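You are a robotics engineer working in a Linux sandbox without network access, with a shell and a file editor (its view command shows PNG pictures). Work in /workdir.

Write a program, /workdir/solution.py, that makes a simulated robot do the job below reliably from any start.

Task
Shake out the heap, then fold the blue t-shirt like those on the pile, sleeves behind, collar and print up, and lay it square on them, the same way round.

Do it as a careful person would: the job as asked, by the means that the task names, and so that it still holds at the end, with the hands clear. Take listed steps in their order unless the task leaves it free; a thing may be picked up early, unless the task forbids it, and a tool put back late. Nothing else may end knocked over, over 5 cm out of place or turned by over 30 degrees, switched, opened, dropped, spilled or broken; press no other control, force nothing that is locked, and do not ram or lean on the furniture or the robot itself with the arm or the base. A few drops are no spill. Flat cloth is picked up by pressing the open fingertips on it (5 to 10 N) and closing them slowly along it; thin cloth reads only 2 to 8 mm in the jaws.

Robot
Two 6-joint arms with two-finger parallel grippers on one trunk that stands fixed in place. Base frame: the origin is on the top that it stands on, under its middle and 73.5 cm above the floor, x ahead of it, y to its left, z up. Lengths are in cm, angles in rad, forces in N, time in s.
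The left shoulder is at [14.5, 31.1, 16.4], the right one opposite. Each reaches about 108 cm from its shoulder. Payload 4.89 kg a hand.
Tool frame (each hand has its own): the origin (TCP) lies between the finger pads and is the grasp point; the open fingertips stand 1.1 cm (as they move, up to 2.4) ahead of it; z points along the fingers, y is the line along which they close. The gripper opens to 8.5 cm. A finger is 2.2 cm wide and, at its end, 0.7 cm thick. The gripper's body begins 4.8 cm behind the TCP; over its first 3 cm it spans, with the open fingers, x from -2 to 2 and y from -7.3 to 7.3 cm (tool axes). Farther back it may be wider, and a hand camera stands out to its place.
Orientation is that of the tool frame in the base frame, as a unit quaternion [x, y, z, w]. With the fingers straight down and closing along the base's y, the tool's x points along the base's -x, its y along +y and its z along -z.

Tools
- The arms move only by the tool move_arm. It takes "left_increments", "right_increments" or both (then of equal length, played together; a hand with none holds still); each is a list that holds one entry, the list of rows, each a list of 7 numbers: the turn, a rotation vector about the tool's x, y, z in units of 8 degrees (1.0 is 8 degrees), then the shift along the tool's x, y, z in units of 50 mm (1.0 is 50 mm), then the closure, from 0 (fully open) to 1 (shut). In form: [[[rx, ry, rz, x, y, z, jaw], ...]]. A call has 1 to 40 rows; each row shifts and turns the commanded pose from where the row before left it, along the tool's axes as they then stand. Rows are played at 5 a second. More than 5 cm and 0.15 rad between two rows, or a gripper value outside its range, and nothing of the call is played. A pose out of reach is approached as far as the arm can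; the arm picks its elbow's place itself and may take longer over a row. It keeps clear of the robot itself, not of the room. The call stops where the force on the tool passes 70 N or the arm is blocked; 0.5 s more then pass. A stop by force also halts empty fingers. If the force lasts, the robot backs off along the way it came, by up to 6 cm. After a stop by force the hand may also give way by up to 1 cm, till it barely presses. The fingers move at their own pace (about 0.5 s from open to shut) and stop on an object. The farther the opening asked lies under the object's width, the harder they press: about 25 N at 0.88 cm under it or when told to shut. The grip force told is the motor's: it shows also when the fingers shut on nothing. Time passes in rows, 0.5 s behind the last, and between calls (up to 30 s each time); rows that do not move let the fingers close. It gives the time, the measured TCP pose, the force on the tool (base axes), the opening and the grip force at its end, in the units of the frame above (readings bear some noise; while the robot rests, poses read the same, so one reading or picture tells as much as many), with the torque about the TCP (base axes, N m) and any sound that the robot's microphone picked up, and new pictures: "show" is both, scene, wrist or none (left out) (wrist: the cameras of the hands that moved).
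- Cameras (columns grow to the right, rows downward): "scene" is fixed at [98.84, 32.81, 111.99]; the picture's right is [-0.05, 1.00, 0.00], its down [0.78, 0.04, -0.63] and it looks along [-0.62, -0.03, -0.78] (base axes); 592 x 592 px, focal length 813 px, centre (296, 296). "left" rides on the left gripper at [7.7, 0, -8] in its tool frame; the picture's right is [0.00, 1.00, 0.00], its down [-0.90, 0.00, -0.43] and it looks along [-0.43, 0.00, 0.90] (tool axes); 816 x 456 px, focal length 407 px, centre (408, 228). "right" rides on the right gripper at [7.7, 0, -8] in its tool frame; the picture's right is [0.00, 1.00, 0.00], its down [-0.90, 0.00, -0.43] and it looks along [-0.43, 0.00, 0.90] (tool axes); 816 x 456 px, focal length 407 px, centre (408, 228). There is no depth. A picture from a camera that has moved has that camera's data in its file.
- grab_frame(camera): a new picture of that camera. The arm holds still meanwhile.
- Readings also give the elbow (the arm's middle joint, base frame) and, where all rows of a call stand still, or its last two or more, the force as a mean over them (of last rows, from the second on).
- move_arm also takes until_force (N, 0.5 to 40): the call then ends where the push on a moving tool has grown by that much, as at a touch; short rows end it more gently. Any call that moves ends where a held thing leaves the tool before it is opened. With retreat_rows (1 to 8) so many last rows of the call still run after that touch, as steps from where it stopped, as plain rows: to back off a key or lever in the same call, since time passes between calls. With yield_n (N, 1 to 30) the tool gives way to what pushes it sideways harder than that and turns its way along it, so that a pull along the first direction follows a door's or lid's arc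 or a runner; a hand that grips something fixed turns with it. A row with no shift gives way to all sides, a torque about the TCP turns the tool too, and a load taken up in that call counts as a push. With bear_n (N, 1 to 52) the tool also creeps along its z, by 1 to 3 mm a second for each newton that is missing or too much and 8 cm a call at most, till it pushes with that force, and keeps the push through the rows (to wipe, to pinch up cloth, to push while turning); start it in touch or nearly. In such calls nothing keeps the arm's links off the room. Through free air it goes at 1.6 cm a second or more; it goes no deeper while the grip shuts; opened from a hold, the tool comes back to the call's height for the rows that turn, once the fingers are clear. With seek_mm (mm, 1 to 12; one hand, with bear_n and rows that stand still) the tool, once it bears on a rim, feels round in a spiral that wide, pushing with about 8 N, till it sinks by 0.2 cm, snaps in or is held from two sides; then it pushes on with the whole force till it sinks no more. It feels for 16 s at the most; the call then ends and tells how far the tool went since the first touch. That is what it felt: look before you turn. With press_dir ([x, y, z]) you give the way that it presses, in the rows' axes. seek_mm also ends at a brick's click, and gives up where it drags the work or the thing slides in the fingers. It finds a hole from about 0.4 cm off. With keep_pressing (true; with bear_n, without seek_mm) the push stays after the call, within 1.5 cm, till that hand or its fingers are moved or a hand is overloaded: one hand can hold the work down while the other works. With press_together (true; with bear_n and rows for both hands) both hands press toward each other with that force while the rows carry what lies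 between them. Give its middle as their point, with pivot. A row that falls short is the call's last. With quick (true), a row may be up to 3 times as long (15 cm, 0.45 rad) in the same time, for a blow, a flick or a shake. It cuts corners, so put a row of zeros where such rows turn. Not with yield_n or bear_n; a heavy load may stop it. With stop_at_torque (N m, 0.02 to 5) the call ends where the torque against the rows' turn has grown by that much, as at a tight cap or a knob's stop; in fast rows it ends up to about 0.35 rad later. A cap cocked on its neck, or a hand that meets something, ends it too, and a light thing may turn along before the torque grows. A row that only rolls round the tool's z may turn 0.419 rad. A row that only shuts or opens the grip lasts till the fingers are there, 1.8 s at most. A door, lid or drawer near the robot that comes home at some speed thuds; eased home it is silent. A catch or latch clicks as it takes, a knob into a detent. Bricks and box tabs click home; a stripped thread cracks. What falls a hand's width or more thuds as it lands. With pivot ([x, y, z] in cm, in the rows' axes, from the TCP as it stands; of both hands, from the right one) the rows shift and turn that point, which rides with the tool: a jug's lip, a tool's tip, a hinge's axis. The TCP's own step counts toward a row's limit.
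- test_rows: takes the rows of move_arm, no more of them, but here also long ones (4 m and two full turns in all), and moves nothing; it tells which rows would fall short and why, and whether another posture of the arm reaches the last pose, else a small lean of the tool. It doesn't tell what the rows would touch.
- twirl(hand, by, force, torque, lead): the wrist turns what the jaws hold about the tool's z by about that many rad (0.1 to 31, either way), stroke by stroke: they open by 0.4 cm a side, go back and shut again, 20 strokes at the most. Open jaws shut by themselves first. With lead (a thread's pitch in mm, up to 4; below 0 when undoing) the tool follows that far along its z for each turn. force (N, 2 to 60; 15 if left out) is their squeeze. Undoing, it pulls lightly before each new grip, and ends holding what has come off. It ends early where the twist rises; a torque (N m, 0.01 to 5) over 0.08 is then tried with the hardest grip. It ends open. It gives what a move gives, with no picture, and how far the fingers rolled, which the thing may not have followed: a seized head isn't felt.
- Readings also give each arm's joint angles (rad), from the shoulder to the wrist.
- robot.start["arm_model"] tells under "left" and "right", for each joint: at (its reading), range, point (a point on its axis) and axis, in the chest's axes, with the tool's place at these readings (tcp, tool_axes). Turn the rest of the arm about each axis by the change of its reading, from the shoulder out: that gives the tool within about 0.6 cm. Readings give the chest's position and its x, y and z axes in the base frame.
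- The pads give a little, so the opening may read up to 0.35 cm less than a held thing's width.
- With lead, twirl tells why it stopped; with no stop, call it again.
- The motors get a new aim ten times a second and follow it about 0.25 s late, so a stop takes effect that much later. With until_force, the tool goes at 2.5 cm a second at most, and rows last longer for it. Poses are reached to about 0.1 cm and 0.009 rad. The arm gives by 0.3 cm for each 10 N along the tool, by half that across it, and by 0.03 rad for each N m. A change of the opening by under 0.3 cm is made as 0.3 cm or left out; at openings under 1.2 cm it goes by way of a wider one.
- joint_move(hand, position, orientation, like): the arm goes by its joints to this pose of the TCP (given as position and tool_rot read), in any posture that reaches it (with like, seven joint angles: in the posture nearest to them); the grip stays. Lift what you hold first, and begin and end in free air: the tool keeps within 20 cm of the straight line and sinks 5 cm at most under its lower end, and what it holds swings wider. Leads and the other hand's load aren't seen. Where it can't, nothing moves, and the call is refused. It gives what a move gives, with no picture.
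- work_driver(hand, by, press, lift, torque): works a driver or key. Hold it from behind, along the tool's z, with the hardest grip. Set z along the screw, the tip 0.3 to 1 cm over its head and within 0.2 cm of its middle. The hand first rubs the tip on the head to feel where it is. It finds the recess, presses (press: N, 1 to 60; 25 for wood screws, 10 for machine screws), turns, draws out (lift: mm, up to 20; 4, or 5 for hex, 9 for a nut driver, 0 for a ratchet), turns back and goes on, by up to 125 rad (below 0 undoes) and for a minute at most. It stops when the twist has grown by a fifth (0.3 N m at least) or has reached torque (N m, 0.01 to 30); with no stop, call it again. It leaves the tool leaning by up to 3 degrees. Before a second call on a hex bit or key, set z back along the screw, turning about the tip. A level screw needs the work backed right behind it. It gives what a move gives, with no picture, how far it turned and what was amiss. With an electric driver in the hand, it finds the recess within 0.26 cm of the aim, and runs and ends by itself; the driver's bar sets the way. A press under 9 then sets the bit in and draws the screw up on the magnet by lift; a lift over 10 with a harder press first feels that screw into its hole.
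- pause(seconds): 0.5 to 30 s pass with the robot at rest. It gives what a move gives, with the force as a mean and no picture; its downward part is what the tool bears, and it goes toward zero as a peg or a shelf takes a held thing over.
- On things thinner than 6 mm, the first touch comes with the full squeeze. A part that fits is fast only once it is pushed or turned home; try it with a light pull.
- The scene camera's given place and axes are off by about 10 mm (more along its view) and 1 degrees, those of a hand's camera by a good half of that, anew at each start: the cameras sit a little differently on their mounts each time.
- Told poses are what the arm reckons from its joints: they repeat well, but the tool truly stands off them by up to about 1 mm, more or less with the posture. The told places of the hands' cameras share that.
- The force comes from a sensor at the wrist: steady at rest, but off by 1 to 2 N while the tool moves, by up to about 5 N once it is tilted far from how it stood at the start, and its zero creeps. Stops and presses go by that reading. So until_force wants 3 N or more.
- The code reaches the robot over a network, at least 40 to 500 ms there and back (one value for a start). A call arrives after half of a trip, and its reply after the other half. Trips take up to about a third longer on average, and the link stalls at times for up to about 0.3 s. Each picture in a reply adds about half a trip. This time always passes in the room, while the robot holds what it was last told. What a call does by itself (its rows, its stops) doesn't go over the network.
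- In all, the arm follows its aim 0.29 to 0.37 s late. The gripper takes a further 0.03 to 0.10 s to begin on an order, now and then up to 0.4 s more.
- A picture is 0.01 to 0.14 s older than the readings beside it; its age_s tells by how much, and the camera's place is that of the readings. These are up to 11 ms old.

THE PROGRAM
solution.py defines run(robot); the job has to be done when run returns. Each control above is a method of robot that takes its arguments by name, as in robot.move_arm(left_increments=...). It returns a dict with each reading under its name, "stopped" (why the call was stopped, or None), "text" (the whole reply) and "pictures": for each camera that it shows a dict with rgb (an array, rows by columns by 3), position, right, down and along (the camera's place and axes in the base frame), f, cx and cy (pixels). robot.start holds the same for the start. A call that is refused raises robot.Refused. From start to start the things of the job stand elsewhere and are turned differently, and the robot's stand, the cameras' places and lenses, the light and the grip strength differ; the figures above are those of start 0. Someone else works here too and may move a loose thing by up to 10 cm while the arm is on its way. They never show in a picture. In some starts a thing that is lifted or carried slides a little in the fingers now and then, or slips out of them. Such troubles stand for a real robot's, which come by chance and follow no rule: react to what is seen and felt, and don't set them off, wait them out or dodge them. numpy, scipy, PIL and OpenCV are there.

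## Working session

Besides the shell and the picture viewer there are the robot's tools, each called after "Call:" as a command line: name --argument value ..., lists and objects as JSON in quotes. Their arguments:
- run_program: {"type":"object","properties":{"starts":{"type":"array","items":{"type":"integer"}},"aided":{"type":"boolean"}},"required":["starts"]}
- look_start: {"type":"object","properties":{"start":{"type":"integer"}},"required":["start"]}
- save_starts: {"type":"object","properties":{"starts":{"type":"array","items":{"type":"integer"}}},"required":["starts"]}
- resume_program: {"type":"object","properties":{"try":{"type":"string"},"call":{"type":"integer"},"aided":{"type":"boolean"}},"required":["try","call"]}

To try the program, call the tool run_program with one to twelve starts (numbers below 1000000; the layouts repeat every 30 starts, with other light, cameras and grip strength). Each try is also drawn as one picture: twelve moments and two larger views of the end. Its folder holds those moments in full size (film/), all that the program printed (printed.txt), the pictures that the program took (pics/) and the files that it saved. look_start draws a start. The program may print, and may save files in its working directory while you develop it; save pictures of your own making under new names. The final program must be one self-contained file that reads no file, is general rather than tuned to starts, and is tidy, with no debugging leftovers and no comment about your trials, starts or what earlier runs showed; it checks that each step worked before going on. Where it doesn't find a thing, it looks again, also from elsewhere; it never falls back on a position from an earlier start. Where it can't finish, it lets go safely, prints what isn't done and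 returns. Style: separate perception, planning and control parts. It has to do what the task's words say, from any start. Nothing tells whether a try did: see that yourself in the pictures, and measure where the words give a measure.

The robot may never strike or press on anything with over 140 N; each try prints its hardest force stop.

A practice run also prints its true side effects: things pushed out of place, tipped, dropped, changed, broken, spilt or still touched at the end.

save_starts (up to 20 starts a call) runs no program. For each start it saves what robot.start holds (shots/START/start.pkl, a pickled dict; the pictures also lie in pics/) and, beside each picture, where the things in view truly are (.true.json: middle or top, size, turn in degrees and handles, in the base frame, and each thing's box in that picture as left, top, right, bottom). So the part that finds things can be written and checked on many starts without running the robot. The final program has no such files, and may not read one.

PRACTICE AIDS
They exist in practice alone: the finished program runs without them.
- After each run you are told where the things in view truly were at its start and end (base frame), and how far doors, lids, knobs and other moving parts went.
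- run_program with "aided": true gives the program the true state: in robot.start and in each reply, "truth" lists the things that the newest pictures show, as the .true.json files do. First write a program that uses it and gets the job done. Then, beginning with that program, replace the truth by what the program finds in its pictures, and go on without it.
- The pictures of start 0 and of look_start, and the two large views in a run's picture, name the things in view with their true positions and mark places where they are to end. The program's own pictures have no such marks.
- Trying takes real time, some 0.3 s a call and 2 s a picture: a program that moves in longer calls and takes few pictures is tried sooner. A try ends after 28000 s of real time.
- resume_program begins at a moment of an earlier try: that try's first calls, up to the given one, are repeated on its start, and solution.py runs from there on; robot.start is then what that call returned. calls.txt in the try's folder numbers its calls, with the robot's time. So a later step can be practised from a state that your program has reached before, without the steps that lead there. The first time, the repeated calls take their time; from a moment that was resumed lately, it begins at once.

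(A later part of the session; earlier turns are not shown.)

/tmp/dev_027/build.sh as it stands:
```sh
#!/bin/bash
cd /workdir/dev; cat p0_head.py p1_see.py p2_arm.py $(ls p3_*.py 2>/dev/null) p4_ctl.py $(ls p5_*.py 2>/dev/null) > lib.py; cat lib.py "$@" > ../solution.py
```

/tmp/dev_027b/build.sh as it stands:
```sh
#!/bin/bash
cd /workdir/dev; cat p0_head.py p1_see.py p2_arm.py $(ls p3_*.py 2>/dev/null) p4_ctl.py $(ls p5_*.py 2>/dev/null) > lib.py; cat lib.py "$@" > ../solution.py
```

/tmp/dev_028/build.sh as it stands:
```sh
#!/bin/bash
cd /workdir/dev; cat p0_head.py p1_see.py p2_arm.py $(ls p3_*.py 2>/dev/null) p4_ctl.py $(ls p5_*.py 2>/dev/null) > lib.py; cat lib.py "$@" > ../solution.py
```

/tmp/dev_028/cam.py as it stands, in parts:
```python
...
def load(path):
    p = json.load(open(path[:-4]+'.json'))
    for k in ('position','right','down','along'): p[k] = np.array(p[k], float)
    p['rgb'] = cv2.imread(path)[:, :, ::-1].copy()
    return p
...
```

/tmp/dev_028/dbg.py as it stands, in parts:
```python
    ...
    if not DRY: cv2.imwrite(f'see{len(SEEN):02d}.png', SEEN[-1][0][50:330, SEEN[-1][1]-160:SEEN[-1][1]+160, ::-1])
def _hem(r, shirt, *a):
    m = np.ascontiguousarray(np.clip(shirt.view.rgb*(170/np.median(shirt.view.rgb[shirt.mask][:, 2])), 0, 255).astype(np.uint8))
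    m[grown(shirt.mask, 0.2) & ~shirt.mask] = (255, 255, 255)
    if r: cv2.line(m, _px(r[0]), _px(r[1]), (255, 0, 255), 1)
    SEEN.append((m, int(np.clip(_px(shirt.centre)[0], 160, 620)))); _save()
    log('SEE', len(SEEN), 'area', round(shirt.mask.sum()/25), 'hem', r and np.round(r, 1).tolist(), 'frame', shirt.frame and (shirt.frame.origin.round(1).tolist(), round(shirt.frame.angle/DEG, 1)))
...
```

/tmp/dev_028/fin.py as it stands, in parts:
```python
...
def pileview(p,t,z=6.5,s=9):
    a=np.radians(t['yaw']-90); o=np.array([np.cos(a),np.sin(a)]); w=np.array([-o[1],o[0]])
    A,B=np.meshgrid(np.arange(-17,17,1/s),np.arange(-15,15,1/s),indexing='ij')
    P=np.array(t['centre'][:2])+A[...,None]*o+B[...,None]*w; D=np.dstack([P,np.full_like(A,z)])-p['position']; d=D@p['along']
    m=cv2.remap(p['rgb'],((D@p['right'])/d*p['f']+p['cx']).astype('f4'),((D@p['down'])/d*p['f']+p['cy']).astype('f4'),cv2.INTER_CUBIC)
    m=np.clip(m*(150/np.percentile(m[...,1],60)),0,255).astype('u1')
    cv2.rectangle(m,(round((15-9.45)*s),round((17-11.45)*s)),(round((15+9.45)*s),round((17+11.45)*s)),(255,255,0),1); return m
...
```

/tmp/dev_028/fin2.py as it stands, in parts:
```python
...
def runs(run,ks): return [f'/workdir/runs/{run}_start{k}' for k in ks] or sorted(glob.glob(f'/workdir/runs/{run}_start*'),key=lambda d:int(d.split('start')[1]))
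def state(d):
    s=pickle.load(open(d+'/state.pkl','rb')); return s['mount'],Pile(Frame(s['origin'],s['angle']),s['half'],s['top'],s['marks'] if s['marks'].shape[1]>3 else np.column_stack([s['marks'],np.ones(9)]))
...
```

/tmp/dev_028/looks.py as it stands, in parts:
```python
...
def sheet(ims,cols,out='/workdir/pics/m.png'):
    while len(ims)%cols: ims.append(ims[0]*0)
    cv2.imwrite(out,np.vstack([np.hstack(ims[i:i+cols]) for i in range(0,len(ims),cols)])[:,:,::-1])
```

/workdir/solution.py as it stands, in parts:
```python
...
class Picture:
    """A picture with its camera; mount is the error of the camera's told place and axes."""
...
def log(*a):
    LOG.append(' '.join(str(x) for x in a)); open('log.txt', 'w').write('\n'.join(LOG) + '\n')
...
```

```bash
cd /workdir; sed -i 's/^def _hem(r, shirt, \*a):/def _hem(r, shirt, *a, **k):/' dev/dbg.py; bash dev/build.sh dbg.py x8.py; python3 dev/dry.py 1 2 4; grep "TOUCH\|LAY\|GROUP" /tmp/log.txt
```

```text
1 221 22 shirt shaken out | shirt turned | shirt laid flat | shirt halved | shirt stacked | group A | None | None | None
2 181 15 shirt shaken out | shirt laid flat | shirt halved | shirt stacked | group B | None | None | None
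4 218 16 shirt shaken out | shirt turned | shirt laid flat | shirt halved | shirt stacked | group C | None | None | None
GROUP C
LAY C0 unseen
LAY C1 unseen
TOUCH 5.5 -5.3 4 6.33
TOUCH 7.5 -5.3 4 6.33
TOUCH 9.3 -5.3 4 6.33
LAY C2 unseen
TOUCH 5 -5.3 4 6.33
LAY C3 unseen
```

Call:
run_program --starts '[331,332,334,336,337,339,341,346,349,352,354,356]' --aided true

```text
start 331: the program ran to its end; ended at 259 s after 146 calls; force stops 0; side effects: none; picture: runs/029_start331/film.png
truly, at the start (base frame, cm): blue t-shirt middle [25.3, 23.1, 3.0], its own corners (two of the hem, then the upper outer ends) [[24.5, 30.2, 0.2], [25.1, 24.7, 0.1], [15.1, 19.5, 0.1], [32.8, 29.1, 0.1]], the middle of its top edge [22.6, 14.5, 0.4], 20% lying open; folded blue t-shirt middle [34.3, -25.3, 3.7], turned 78.0 degrees; folded blue t-shirt middle [33.3, -25.1, 1.6], turned 75.0 degrees; small grey board middle [33.7, -25.6, 0.3], turned 76.0 degrees
truly, at the end (base frame, cm): blue t-shirt middle [35.1, -26.0, 5.8], its own corners (two of the hem, then the upper outer ends) [[25.8, -25.7, 4.9], [25.3, -20.0, 4.9], [31.1, -28.2, 5.7], [36.2, -23.6, 4.9]], the middle of its top edge [24.3, -24.2, 5.4], 30% lying open; folded blue t-shirt middle [34.3, -25.3, 3.7], turned 78.0 degrees; folded blue t-shirt middle [33.3, -25.1, 1.6], turned 75.0 degrees; small grey board middle [33.7, -25.6, 0.3], turned 76.0 degrees
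shirt shaken out
shirt turned
shirt laid flat
shirt halved
shirt stacked
group A
None
None
None

start 332: the program ran to its end; ended at 288 s after 152 calls; force stops 0; side effects: none; picture: runs/029_start332/film.png
truly, at the start (base frame, cm): blue t-shirt middle [22.7, 24.9, 3.0], its own corners (two of the hem, then the upper outer ends) [[23.5, 17.8, 0.2], [22.9, 23.3, 0.1], [32.9, 28.5, 0.1], [15.2, 18.9, 0.1]], the middle of its top edge [25.4, 33.5, 0.4], 20% lying open; folded blue t-shirt middle [28.5, -9.3, 3.7], turned 81.0 degrees; folded blue t-shirt middle [27.5, -9.0, 1.6], turned 78.0 degrees; small grey board middle [27.9, -9.6, 0.3], turned 80.0 degrees
truly, at the end (base frame, cm): blue t-shirt middle [28.8, -11.1, 5.8], its own corners (two of the hem, then the upper outer ends) [[21.1, -9.4, 4.9], [19.7, -6.7, 4.9], [26.3, -11.8, 5.6], [28.1, -6.3, 4.9]], the middle of its top edge [17.8, -8.9, 5.1], 29% lying open; folded blue t-shirt middle [28.4, -9.2, 3.7], turned 81.0 degrees; folded blue t-shirt middle [27.5, -9.0, 1.6], turned 78.0 degrees; small grey board middle [27.9, -9.6, 0.3], turned 80.0 degrees
shirt shaken out
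shirt turned
shirt laid flat
shirt halved
shirt stacked
group B
None
it sticks out
it sticks out

start 334: the program ran to its end; ended at 410 s after 198 calls; force stops 0; side effects: none; picture: runs/029_start334/film.png
truly, at the start (base frame, cm): blue t-shirt middle [25.3, 23.1, 3.0], its own corners (two of the hem, then the upper outer ends) [[24.5, 30.2, 0.2], [25.1, 24.7, 0.1], [15.1, 19.5, 0.1], [32.8, 29.1, 0.1]], the middle of its top edge [22.6, 14.5, 0.4], 20% lying open; folded blue t-shirt middle [28.8, -14.2, 3.7], turned 105.0 degrees; folded blue t-shirt middle [27.8, -15.4, 1.6], turned 103.0 degrees; small grey board middle [28.4, -14.8, 0.3], turned 104.0 degrees
truly, at the end (base frame, cm): blue t-shirt middle [30.9, -14.4, 5.8], its own corners (two of the hem, then the upper outer ends) [[23.9, -15.7, 4.9], [17.7, -12.8, 5.0], [27.7, -17.7, 6.0], [30.5, -12.1, 4.8]], the middle of its top edge [21.1, -18.2, 5.2], 31% lying open; folded blue t-shirt middle [28.8, -14.2, 3.7], turned 105.0 degrees; folded blue t-shirt middle [27.8, -15.4, 1.6], turned 103.0 degrees; small grey board middle [28.4, -14.8, 0.3], turned 104.0 degrees
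shirt shaken out
shirt turned
shirt laid flat
shirt shaken out
shirt laid flat
shirt shaken out
shirt laid flat
shirt halved
shirt stacked
group C
None
None
it lies askew

start 336: the program ran to its end; ended at 324 s after 152 calls; force stops 0; side effects: none; picture: runs/029_start336/film.png
truly, at the start (base frame, cm): blue t-shirt middle [25.3, 23.1, 3.0], its own corners (two of the hem, then the upper outer ends) [[24.5, 30.2, 0.2], [25.1, 24.7, 0.1], [15.1, 19.5, 0.1], [32.8, 29.1, 0.1]], the middle of its top edge [22.6, 14.5, 0.4], 20% lying open; folded blue t-shirt middle [33.6, -15.8, 3.7], turned 93.0 degrees; small grey board middle [33.1, -16.3, 0.3], turned 92.0 degrees
truly, at the end (base frame, cm): blue t-shirt middle [34.6, -16.5, 5.9], its own corners (two of the hem, then the upper outer ends) [[26.9, -16.9, 4.9], [23.2, -12.1, 4.9], [32.7, -19.4, 5.7], [33.6, -14.0, 4.9]], the middle of its top edge [23.6, -16.6, 5.2], 29% lying open; folded blue t-shirt middle [33.6, -15.8, 3.7], turned 93.0 degrees; folded blue t-shirt middle [32.4, -16.4, 1.6], turned 90.0 degrees; small grey board middle [33.1, -16.3, 0.3], turned 92.0 degrees
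shirt shaken out
shirt turned
shirt laid flat
shirt halved
shirt stacked
group A
it sticks out
it sticks out
it sticks out

start 337: the program ran to its end; ended at 268 s after 138 calls; force stops 0; side effects: none; picture: runs/029_start337/film.png
truly, at the start (base frame, cm): blue t-shirt middle [22.7, 24.9, 3.0], its own corners (two of the hem, then the upper outer ends) [[23.5, 17.8, 0.2], [22.9, 23.3, 0.1], [32.9, 28.5, 0.1], [15.2, 18.9, 0.1]], the middle of its top edge [25.4, 33.5, 0.4], 20% lying open
truly, at the end (base frame, cm): blue t-shirt middle [33.3, -27.2, 5.9], its own corners (two of the hem, then the upper outer ends) [[27.8, -23.8, 4.9], [24.1, -20.7, 4.9], [29.0, -30.0, 6.1], [32.9, -23.6, 5.0]], the middle of its top edge [22.4, -24.4, 4.9], 28% lying open; folded blue t-shirt middle [31.6, -25.7, 3.7], turned 76.0 degrees; folded blue t-shirt middle [30.7, -25.7, 1.6], turned 73.0 degrees; small grey board middle [31.0, -26.0, 0.3], turned 75.0 degrees
shirt shaken out
shirt turned
shirt laid flat
shirt halved
shirt stacked
group B
it bulges
it sticks out
it sticks out

start 339: the program ran to its end; ended at 273 s after 145 calls; force stops 0; side effects: none; picture: runs/029_start339/film.png
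truly, at the start (base frame, cm): blue t-shirt middle [25.3, 23.1, 3.0], its own corners (two of the hem, then the upper outer ends) [[24.5, 30.2, 0.2], [25.1, 24.7, 0.1], [15.1, 19.5, 0.1], [32.8, 29.1, 0.1]], the middle of its top edge [22.6, 14.5, 0.4], 20% lying open; folded blue t-shirt middle [30.2, -15.3, 3.7], turned 110.0 degrees; folded blue t-shirt middle [29.3, -16.2, 1.6], turned 107.0 degrees; small grey board middle [29.8, -15.9, 0.3], turned 109.0 degrees
truly, at the end (base frame, cm): blue t-shirt middle [31.0, -15.6, 5.9], its own corners (two of the hem, then the upper outer ends) [[22.9, -19.5, 4.9], [19.2, -14.5, 4.9], [29.5, -20.3, 5.7], [28.2, -13.0, 4.8]], the middle of its top edge [20.8, -19.3, 5.1], 28% lying open; folded blue t-shirt middle [30.2, -15.3, 3.7], turned 110.0 degrees; folded blue t-shirt middle [29.3, -16.2, 1.6], turned 107.0 degrees; small grey board middle [29.8, -15.9, 0.3], turned 109.0 degrees
shirt shaken out
shirt turned
shirt laid flat
shirt halved
shirt stacked
group C
None
None
None

start 341: the program ran to its end; ended at 315 s after 161 calls; force stops 0; side effects: none; picture: runs/029_start341/film.png
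truly, at the start (base frame, cm): blue t-shirt middle [22.7, 24.9, 3.0], its own corners (two of the hem, then the upper outer ends) [[23.5, 17.8, 0.2], [22.9, 23.3, 0.1], [32.9, 28.5, 0.1], [15.2, 18.9, 0.1]], the middle of its top edge [25.4, 33.5, 0.4], 20% lying open; folded blue t-shirt middle [31.8, -21.8, 3.7], turned 95.0 degrees; folded blue t-shirt middle [30.6, -22.5, 1.6], turned 92.0 degrees; small grey board middle [31.3, -22.3, 0.3], turned 94.0 degrees
truly, at the end (base frame, cm): blue t-shirt middle [33.1, -21.9, 5.8], its own corners (two of the hem, then the upper outer ends) [[26.5, -22.5, 4.9], [22.3, -19.4, 4.9], [29.8, -22.9, 5.6], [31.4, -19.8, 4.8]], the middle of its top edge [21.7, -22.9, 5.1], 31% lying open; folded blue t-shirt middle [31.8, -21.8, 3.7], turned 95.0 degrees; folded blue t-shirt middle [30.6, -22.5, 1.6], turned 92.0 degrees; small grey board middle [31.3, -22.3, 0.3], turned 94.0 degrees
shirt shaken out
shirt turned
shirt laid flat
shirt halved
shirt stacked
group C
None
None
None

start 346: the program ran to its end; ended at 292 s after 144 calls; force stops 0; side effects: none; picture: runs/029_start346/film.png
truly, at the start (base frame, cm): blue t-shirt middle [22.7, 24.9, 3.0], its own corners (two of the hem, then the upper outer ends) [[23.5, 17.8, 0.2], [22.9, 23.3, 0.1], [32.9, 28.5, 0.1], [15.2, 18.9, 0.1]], the middle of its top edge [25.4, 33.5, 0.4], 20% lying open
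truly, at the end (base frame, cm): blue t-shirt middle [33.4, -24.0, 5.8], its own corners (two of the hem, then the upper outer ends) [[26.4, -27.0, 4.9], [22.4, -24.7, 4.9], [33.3, -28.6, 5.7], [30.4, -21.9, 4.9]], the middle of its top edge [22.8, -27.4, 4.9], 29% lying open; folded blue t-shirt middle [32.5, -24.1, 3.7], turned 112.0 degrees; folded blue t-shirt middle [31.7, -24.9, 1.6], turned 109.0 degrees; small grey board middle [32.3, -24.7, 0.3], turned 111.0 degrees
shirt shaken out
shirt turned
shirt laid flat
shirt halved
shirt stacked
group A
None
None
None

start 349: the program ran to its end; ended at 260 s after 138 calls; force stops 1, the hardest at 70 N; side effects: none; picture: runs/029_start349/film.png
truly, at the start (base frame, cm): blue t-shirt middle [22.7, 24.9, 3.0], its own corners (two of the hem, then the upper outer ends) [[23.5, 17.8, 0.2], [22.9, 23.3, 0.1], [32.9, 28.5, 0.1], [15.2, 18.9, 0.1]], the middle of its top edge [25.4, 33.5, 0.4], 20% lying open; folded blue t-shirt middle [31.1, -24.2, 3.7], turned 112.0 degrees; folded blue t-shirt middle [30.3, -25.0, 1.6], turned 109.0 degrees; small grey board middle [30.8, -24.9, 0.3], turned 111.0 degrees
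truly, at the end (base frame, cm): blue t-shirt middle [32.9, -25.3, 5.9], its own corners (two of the hem, then the upper outer ends) [[26.2, -26.2, 4.9], [21.1, -24.1, 5.0], [30.9, -29.8, 5.7], [30.3, -22.1, 4.9]], the middle of its top edge [22.3, -29.3, 4.9], 28% lying open; folded blue t-shirt middle [31.1, -24.2, 3.7], turned 112.0 degrees; folded blue t-shirt middle [30.2, -25.0, 1.6], turned 109.0 degrees; small grey board middle [30.8, -24.9, 0.3], turned 111.0 degrees
shirt shaken out
shirt turned
shirt laid flat
shirt halved
shirt stacked
group B
None
it lies askew
it lies askew

start 352: the program ran to its end; ended at 353 s after 159 calls; force stops 0; side effects: none; picture: runs/029_start352/film.png
truly, at the start (base frame, cm): blue t-shirt middle [22.7, 24.9, 3.0], its own corners (two of the hem, then the upper outer ends) [[23.5, 17.8, 0.2], [22.9, 23.3, 0.1], [32.9, 28.5, 0.1], [15.2, 18.9, 0.1]], the middle of its top edge [25.4, 33.5, 0.4], 20% lying open; folded blue t-shirt middle [33.4, -11.9, 3.7], turned 84.0 degrees; folded blue t-shirt middle [32.4, -11.6, 1.6], turned 81.0 degrees; small grey board middle [32.9, -12.3, 0.3], turned 82.0 degrees
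truly, at the end (base frame, cm): blue t-shirt middle [34.2, -12.1, 5.8], its own corners (two of the hem, then the upper outer ends) [[26.5, -11.8, 4.9], [24.0, -7.7, 4.9], [30.0, -15.7, 5.7], [32.9, -8.7, 4.9]], the middle of its top edge [23.1, -10.1, 4.9], 28% lying open; folded blue t-shirt middle [33.4, -11.9, 3.7], turned 84.0 degrees; folded blue t-shirt middle [32.4, -11.6, 1.6], turned 81.0 degrees; small grey board middle [32.9, -12.3, 0.3], turned 82.0 degrees
shirt shaken out
shirt turned
shirt laid flat
shirt halved
shirt stacked
group C
None
None
None

start 354: the program ran to its end; ended at 405 s after 205 calls; force stops 0; side effects: none; picture: runs/029_start354/film.png
truly, at the start (base frame, cm): blue t-shirt middle [22.7, 24.9, 3.0], its own corners (two of the hem, then the upper outer ends) [[23.5, 17.8, 0.2], [22.9, 23.3, 0.1], [32.9, 28.5, 0.1], [15.2, 18.9, 0.1]], the middle of its top edge [25.4, 33.5, 0.4], 20% lying open; folded blue t-shirt middle [28.2, -19.0, 3.7], turned 89.0 degrees; folded blue t-shirt middle [27.2, -19.2, 1.6], turned 86.0 degrees; small grey board middle [27.7, -19.5, 0.3], turned 88.0 degrees
truly, at the end (base frame, cm): blue t-shirt middle [29.1, -18.9, 5.9], its own corners (two of the hem, then the upper outer ends) [[21.4, -17.9, 4.9], [18.8, -14.4, 5.3], [26.1, -23.7, 6.4], [26.9, -16.2, 4.9]], the middle of its top edge [18.2, -18.3, 5.2], 28% lying open; folded blue t-shirt middle [28.2, -19.0, 3.7], turned 89.0 degrees; folded blue t-shirt middle [27.2, -19.2, 1.6], turned 86.0 degrees; small grey board middle [27.7, -19.5, 0.3], turned 88.0 degrees
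shirt shaken out
shirt turned
shirt laid flat
shirt halved
shirt shaken out
shirt laid flat
shirt halved
shirt stacked
group A
None
None
None

start 356: the program ran to its end; ended at 290 s after 144 calls; force stops 0; side effects: none; picture: runs/029_start356/film.png
truly, at the start (base frame, cm): blue t-shirt middle [25.3, 23.1, 3.0], its own corners (two of the hem, then the upper outer ends) [[24.5, 30.2, 0.2], [25.1, 24.7, 0.1], [15.1, 19.5, 0.1], [32.8, 29.1, 0.1]], the middle of its top edge [22.6, 14.5, 0.4], 20% lying open; folded blue t-shirt middle [29.3, -16.1, 3.7], turned 98.0 degrees; folded blue t-shirt middle [28.2, -17.1, 1.6], turned 95.0 degrees; small grey board middle [28.9, -16.6, 0.3], turned 97.0 degrees
truly, at the end (base frame, cm): blue t-shirt middle [29.3, -16.5, 5.9], its own corners (two of the hem, then the upper outer ends) [[19.3, -19.2, 4.9], [18.9, -15.5, 4.9], [27.4, -20.8, 5.7], [26.9, -12.8, 4.9]], the middle of its top edge [18.5, -17.4, 5.4], 28% lying open; folded blue t-shirt middle [29.3, -16.1, 3.7], turned 98.0 degrees; folded blue t-shirt middle [28.2, -17.1, 1.6], turned 95.0 degrees; small grey board middle [28.9, -16.6, 0.3], turned 97.0 degrees
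shirt shaken out
shirt turned
shirt laid flat
shirt halved
shirt stacked
group B
None
None
None
```

```bash
cd /workdir; bash dev/build.sh; cmp solution.py /tmp/sol_028.py && echo restored; cat > /tmp/t35.py <<'E'
import sys,re; sys.path.insert(0,'/workdir/dev')
from clean import *
rows=[]
for d in runs('029',[]):
    mount,pile=state(d); print(d[-3:]); col=[]
    for l in open(d+'/log.txt'):
        m=re.match(r'LAY (\w\d) (\{.*)',l)
        if m:
            x=eval(m[2]); c=np.array(x['corners']); far=c[np.argsort(c[:,1])[:2]]; far=far[np.argsort(far[:,0])]
            print('  ',m[1],'top',x['top'],'far',far.tolist(),'neck',x['neck'],'centre',x['centre'])
        elif l.startswith(('TOUCH','LAY')): print('       ',l.strip())
    for k in range(4):
        P=pickle.load(open(f'{d}/x_s{k}.pkl','rb')); m=pileview(Picture(P[2],mount),pile,6.0); cv2.putText(m,d[-3:]+f'.{k}',(4,16),0,0.6,(255,255,255),1); col.append(cv2.resize(m,None,fx=.75,fy=.75,interpolation=cv2.INTER_AREA))
    rows+=col
sheet(rows,8)
E
python3 /tmp/t35.py; grep -B3 -A3 STOP runs/029_start349/log.txt | grep -B3 -A3 "70" | cut -c1-330 | head -20
```

```text
restored
331
   A0 top 8.2 far [[-8.3, -9.7], [10.6, -9.2]] neck [-10.3, -0.7] centre [0.8, -0.3]
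   A1 top 7.5 far [[-8.3, -9.7], [10.8, -9.3]] neck [-10.2, -0.6] centre [0.8, -0.3]
        TOUCH 5.0 -6.0 4 5.22
        TOUCH 5.0 -8.0 4 5.25
   A2 top 7.5 far [[-8.2, -9.8], [10.8, -9.4]] neck [-10.1, -0.7] centre [0.8, -0.3]
        TOUCH 5.5 -5.5 14 5.13
        TOUCH 5.5 -7.0 14 5.17
   A3 top 7.3 far [[-8.2, -9.9], [10.8, -9.5]] neck [-10.1, -0.7] centre [0.8, -0.3]
332
   B0 top 8.5 far [[-10.2, -9.0], [9.1, -9.9]] neck [-11.0, 1.1] centre [0.1, -0.1]
   B1 top 8.0 far [[-10.0, -9.6], [9.7, -9.7]] neck [-11.1, 0.7] centre [0.1, -0.3]
        TOUCH 3.8 -5.0 4 5.08
   B2 top 8.3 far [[-11.0, -9.1], [9.7, -10.5]] neck [-11.1, -0.4] centre [0.1, -1.0]
        TOUCH 3.4 -6.0 4 5.09
   B3 top 8.4 far [[-11.0, -9.5], [9.9, -11.2]] neck [-10.9, -1.0] centre [0.3, -1.6]
334
   C0 top 8.3 far [[-8.5, -9.8], [11.2, -9.4]] neck [-9.6, -0.4] centre [0.9, -0.2]
   C1 top 8.3 far [[-8.5, -9.8], [11.2, -9.4]] neck [-9.6, -0.4] centre [0.9, -0.2]
        TOUCH 5.5 -5.3 4 4.96
        TOUCH 7.5 -5.3 4 4.67
        TOUCH 9.3 -5.3 4 4.71
   C2 top 7.6 far [[-8.3, -10.1], [12.2, -8.9]] neck [-9.5, -0.6] centre [1.1, -0.4]
        TOUCH 5 -5.3 4 4.99
   C3 top 7.7 far [[-6.7, -11.2], [12.8, -9.3]] neck [-8.8, -1.6] centre [1.6, -0.6]
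336
   A0 top 8.9 far [[-9.6, -8.3], [8.8, -11.1]] neck [-10.4, 0.2] centre [0.5, -0.5]
   A1 top 7.6 far [[-9.7, -8.5], [8.7, -11.2]] neck [-10.6, 0.1] centre [0.4, -0.6]
        TOUCH 5.5 -6.0 4 5.18
        TOUCH 5.5 -8.0 4 5.17
   A2 top 7.6 far [[-9.7, -8.5], [8.7, -11.3]] neck [-10.6, 0.0] centre [0.5, -0.6]
        TOUCH 5.5 -5.5 14 5.08
        TOUCH 5.5 -7.0 14 5.11
   A3 top 7.7 far [[-9.5, -8.7], [8.8, -11.5]] neck [-10.5, -0.1] centre [0.5, -0.7]
337
   B0 top 9.8 far [[-9.4, -7.4], [11.3, -8.7]] neck [-10.2, 0.1] centre [1.4, -0.1]
   B1 top 9.6 far [[-9.2, -7.5], [11.2, -8.7]] neck [-10.2, 0.1] centre [1.4, -0.1]
        TOUCH 5.5 -5.0 4 5.35
   B2 top 8.4 far [[-9.3, -8.0], [10.0, -11.2]] neck [-10.0, -0.3] centre [1.5, -0.9]
        TOUCH 3.6 -5.8 4 5.47
   B3 top 8.1 far [[-9.3, -8.3], [10.1, -11.4]] neck [-9.6, -0.9] centre [1.6, -1.2]
339
   C0 top 8.9 far [[-8.8, -10.2], [10.6, -7.6]] neck [-10.6, 0.0] centre [0.2, -0.2]
   C1 top 7.8 far [[-10.0, -9.2], [10.5, -7.9]] neck [-10.7, -0.1] centre [0.2, -0.2]
        TOUCH 5.5 -5.3 4 5.02
        TOUCH 7.5 -5.3 4 4.85
        TOUCH 9.3 -5.3 4 4.67
   C2 top 8.0 far [[-8.8, -10.2], [10.7, -7.5]] neck [-10.6, -0.2] centre [0.3, -0.3]
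        TOUCH 5 -5.3 4 5.02
   C3 top 7.9 far [[-8.7, -10.4], [10.6, -7.6]] neck [-10.6, -0.3] centre [0.3, -0.4]
341
   C0 top 8.4 far [[-9.3, -9.2], [10.8, -10.2]] neck [-10.4, 0.5] centre [1.0, -0.1]
   C1 top 7.7 far [[-9.2, -9.3], [10.8, -10.1]] neck [-10.5, 0.4] centre [1.0, -0.1]
        TOUCH 5.5 -5.3 4 4.92
        TOUCH 7.5 -5.3 4 4.83
        TOUCH 9.3 -5.3 4 4.81
   C2 top 7.4 far [[-9.1, -9.6], [10.7, -10.3]] neck [-10.5, 0.2] centre [1.0, -0.2]
        TOUCH 5 -5.3 4 4.91
   C3 top 7.6 far [[-8.8, -9.8], [11.1, -10.1]] neck [-10.4, -0.1] centre [1.1, -0.3]
346
   A0 top 7.9 far [[-9.6, -9.2], [9.8, -9.9]] neck [-10.8, 1.1] centre [0.3, -0.1]
   A1 top 7.8 far [[-9.6, -9.2], [9.7, -10.0]] neck [-10.8, 1.0] centre [0.3, -0.2]
        TOUCH 5.5 -6.0 4 5.18
        TOUCH 5.5 -8.0 4 5.19
   A2 top 7.5 far [[-9.5, -9.5], [9.8, -9.9]] neck [-10.7, 0.8] centre [0.4, -0.2]
        TOUCH 2.1 -5.5 14 5.1
        TOUCH 2.1 -7.0 14 5.06
   A3 top 7.4 far [[-9.4, -9.6], [9.9, -10.1]] neck [-10.7, 0.8] centre [0.4, -0.2]
349
   B0 top 9.1 far [[-9.7, -9.0], [11.1, -6.9]] neck [-10.8, 0.5] centre [0.7, -0.0]
   B1 top 8.6 far [[-9.5, -9.3], [11.4, -6.5]] neck [-10.7, 0.2] centre [0.7, -0.0]
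        TOUCH 5.5 -3.8 4 5.42
   B2 top 8.1 far [[-10.6, -9.4], [10.9, -9.2]] neck [-10.7, -0.5] centre [0.7, -1.2]
        TOUCH 3.6 -6.0 4 5.35
   B3 top 7.8 far [[-10.5, -9.7], [11.1, -9.8]] neck [-10.5, -1.2] centre [0.8, -1.6]
352
   C0 top 9.9 far [[-9.2, -9.4], [10.5, -6.9]] neck [-10.8, 0.8] centre [0.4, -0.1]
   C1 top 8.3 far [[-9.2, -9.7], [9.8, -7.2]] neck [-10.9, 0.7] centre [0.3, -0.1]
        TOUCH 5.5 -5.3 4 5.01
        TOUCH 7.5 -5.3 4 4.83
        TOUCH 9.3 -5.3 4 4.62
   C2 top 8.3 far [[-9.2, -9.7], [10.2, -6.9]] neck [-10.9, 0.7] centre [0.4, -0.1]
        TOUCH 5 -5.3 4 4.96
   C3 top 8.2 far [[-9.2, -9.7], [10.0, -7.1]] neck [-10.8, 0.7] centre [0.4, -0.1]
354
   A0 top 9.6 far [[-9.5, -8.5], [11.3, -5.6]] neck [-10.6, 1.0] centre [0.5, 0.4]
   A1 top 8.6 far [[-9.5, -8.7], [11.3, -5.9]] neck [-10.5, 1.0] centre [0.4, 0.4]
        TOUCH 3.4 -5.3 4 5.63
        TOUCH 3.4 -7.3 4 5.28
   A2 top 8.4 far [[-9.5, -8.9], [11.3, -6.0]] neck [-10.4, 0.8] centre [0.5, 0.3]
        TOUCH 3.4 -4.0 14 5.45
        TOUCH 3.4 -5.5 14 5.39
   A3 top 8.3 far [[-9.4, -8.9], [11.3, -5.9]] neck [-10.4, 0.8] centre [0.5, 0.3]
356
   B0 top 8.8 far [[-11.6, -8.1], [7.9, -9.1]] neck [-11.3, 0.9] centre [-0.4, 0.0]
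   B1 top 8.1 far [[-11.3, -8.3], [7.7, -9.4]] neck [-11.2, 0.7] centre [-0.4, 0.0]
        TOUCH 4.7 -3.9 4 5.25
   B2 top 8.0 far [[-11.4, -8.4], [7.9, -9.6]] neck [-11.2, 0.5] centre [-0.4, -0.2]
        TOUCH 4.7 -4.9 4 5.24
   B3 top 7.9 far [[-11.5, -8.5], [7.9, -9.8]] neck [-11.1, 0.3] centre [-0.3, -0.4]
HOLD {'right': ([32.8, 29.2], 37, [0.0, 0.0]), 'left': ([15.8, 16.6], 37, [16.0, 12.0])}
#18 move_arm 14 ['quick'] t=23.6 wall=42 | [15.2, 16.3, 6.1] F[-0.4, 0.2, -1.3] w3.04 g0.0 | [32.7, 29.0, 6.1] F[0.1, 0.6, 0.0] w3.01 g0.1
#19 move_arm 2 [] t=24.8 wall=46 | [15.2, 16.1, 2.7] F[-0.3, 0.2, -0.5] w3.04 g0.0 | [32.9, 29.2, 2.8] F[0.5, 0.3, -0.2] w3.01 g0.1
#20 move_arm 10 ['bear_n'] t=27.1 wall=70 | [15.2, 16.1, 2.6] F[0.2, 0.0, -0.1] w0.32 g36.1 | [32.9, 29.3, 2.6] F[-0.9, 0.3, 2.4] w0.26 g41.6 STOP stopped in row 6 (left hand): the force on the tool passed its limit at 70 N (the readings are from after the 
#21 move_arm 4 [] t=28.6 wall=89 | [15.2, 16.1, 3.2] F[-0.1, 0.1, -2.2] w0.32 g36.1 | [32.9, 29.3, 3.2] F[-0.4, 0.4, 0.2] w0.26 g41.6
#22 move_arm 28 [] t=35.4 wall=185 | [36.5, 22.6, 40.2] F[-0.9, 0.2, -0.3] w0.29 g34.3 | [35.9, 1.2, 40.4] F[0.0, 1.2, -0.7] w0.26 g41.5
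#23 move_arm 4 ['until_force'] t=41.9 wall=262 | [36.1, 36.3, 40.3] F[-0.6, -2.0, -0.5] w0.29 g34.8 | [36.0, -12.4, 40.2] F[-0.5, 1.7, -0.2] w0.26 g41.6 STOP stopped in row 4 (left hand): the force on the tool changed by as much as was asked; the commanded pose now li
--
#98 move_arm 1 [] t=205.2 wall=1658 | [35.1, -27.9, 12.4] F[-0.1, -0.6, -0.4] w6.53 g0.1 | [44.0, -45.0, 48.3] F[0.3, 0.5, -0.1] w3.01 g0.0
#99 move_arm 3 [] t=206.5 wall=1660 | [35.9, -29.9, 12.5] F[0.4, 0.0, 0.9] w6.53 g0.1 | [44.0, -45.0, 48.3] F[0.3, 0.7, -0.4] w3.01 g0.1
#100 move_arm 13 ['until_force'] t=209.7 wall=1689 | [35.9, -29.9, 7.7] F[-0.1, -0.6, 3.1] w6.53 g0.2 | [44.0, -45.0, 48.3] F[0.1, 0.6, -0.4] w3.01 g0.1 STOP stopped in row 13 (left hand): the force on the tool changed by as much as was asked; the commanded pose now l
#101 move_arm 2 [] t=210.8 wall=1704 | [35.9, -29.8, 12.4] F[-0.1, 0.3, -0.6] w6.53 g0.1 | [44.0, -45.0, 48.3] F[0.2, 0.5, -0.3] w3.01 g0.0
#102 move_arm 4 ['quick'] t=212.5 wall=1708 | [33.4, -22.8, 32.1] F[-0.6, -0.2, 0.4] w8.51 g0.1 | [44.0, -45.0, 48.3] F[0.4, 0.6, -0.2] w3.01 g0.1
#103 grab_frame 0 ['left'] t=None wall=1709
--
LAY B1 {'top': 8.6, 'corners': [[11.4, -6.5], [10.7, 9.0], [-10.3, 9.4], [-9.5, -9.3]], 'neck': [-10.7, 0.2], 'centre': [0.7, -0.0]}
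#111 move_arm 1 [] t=221.7 wall=1724 | [48.1, -6.7, 15.8] F[-5.0, -1.8, 2.8] w8.51 g0.1 | [44.0, -45.0, 48.3] F[-0.6, 0.0, -0.3] w3.01 g0.1
```

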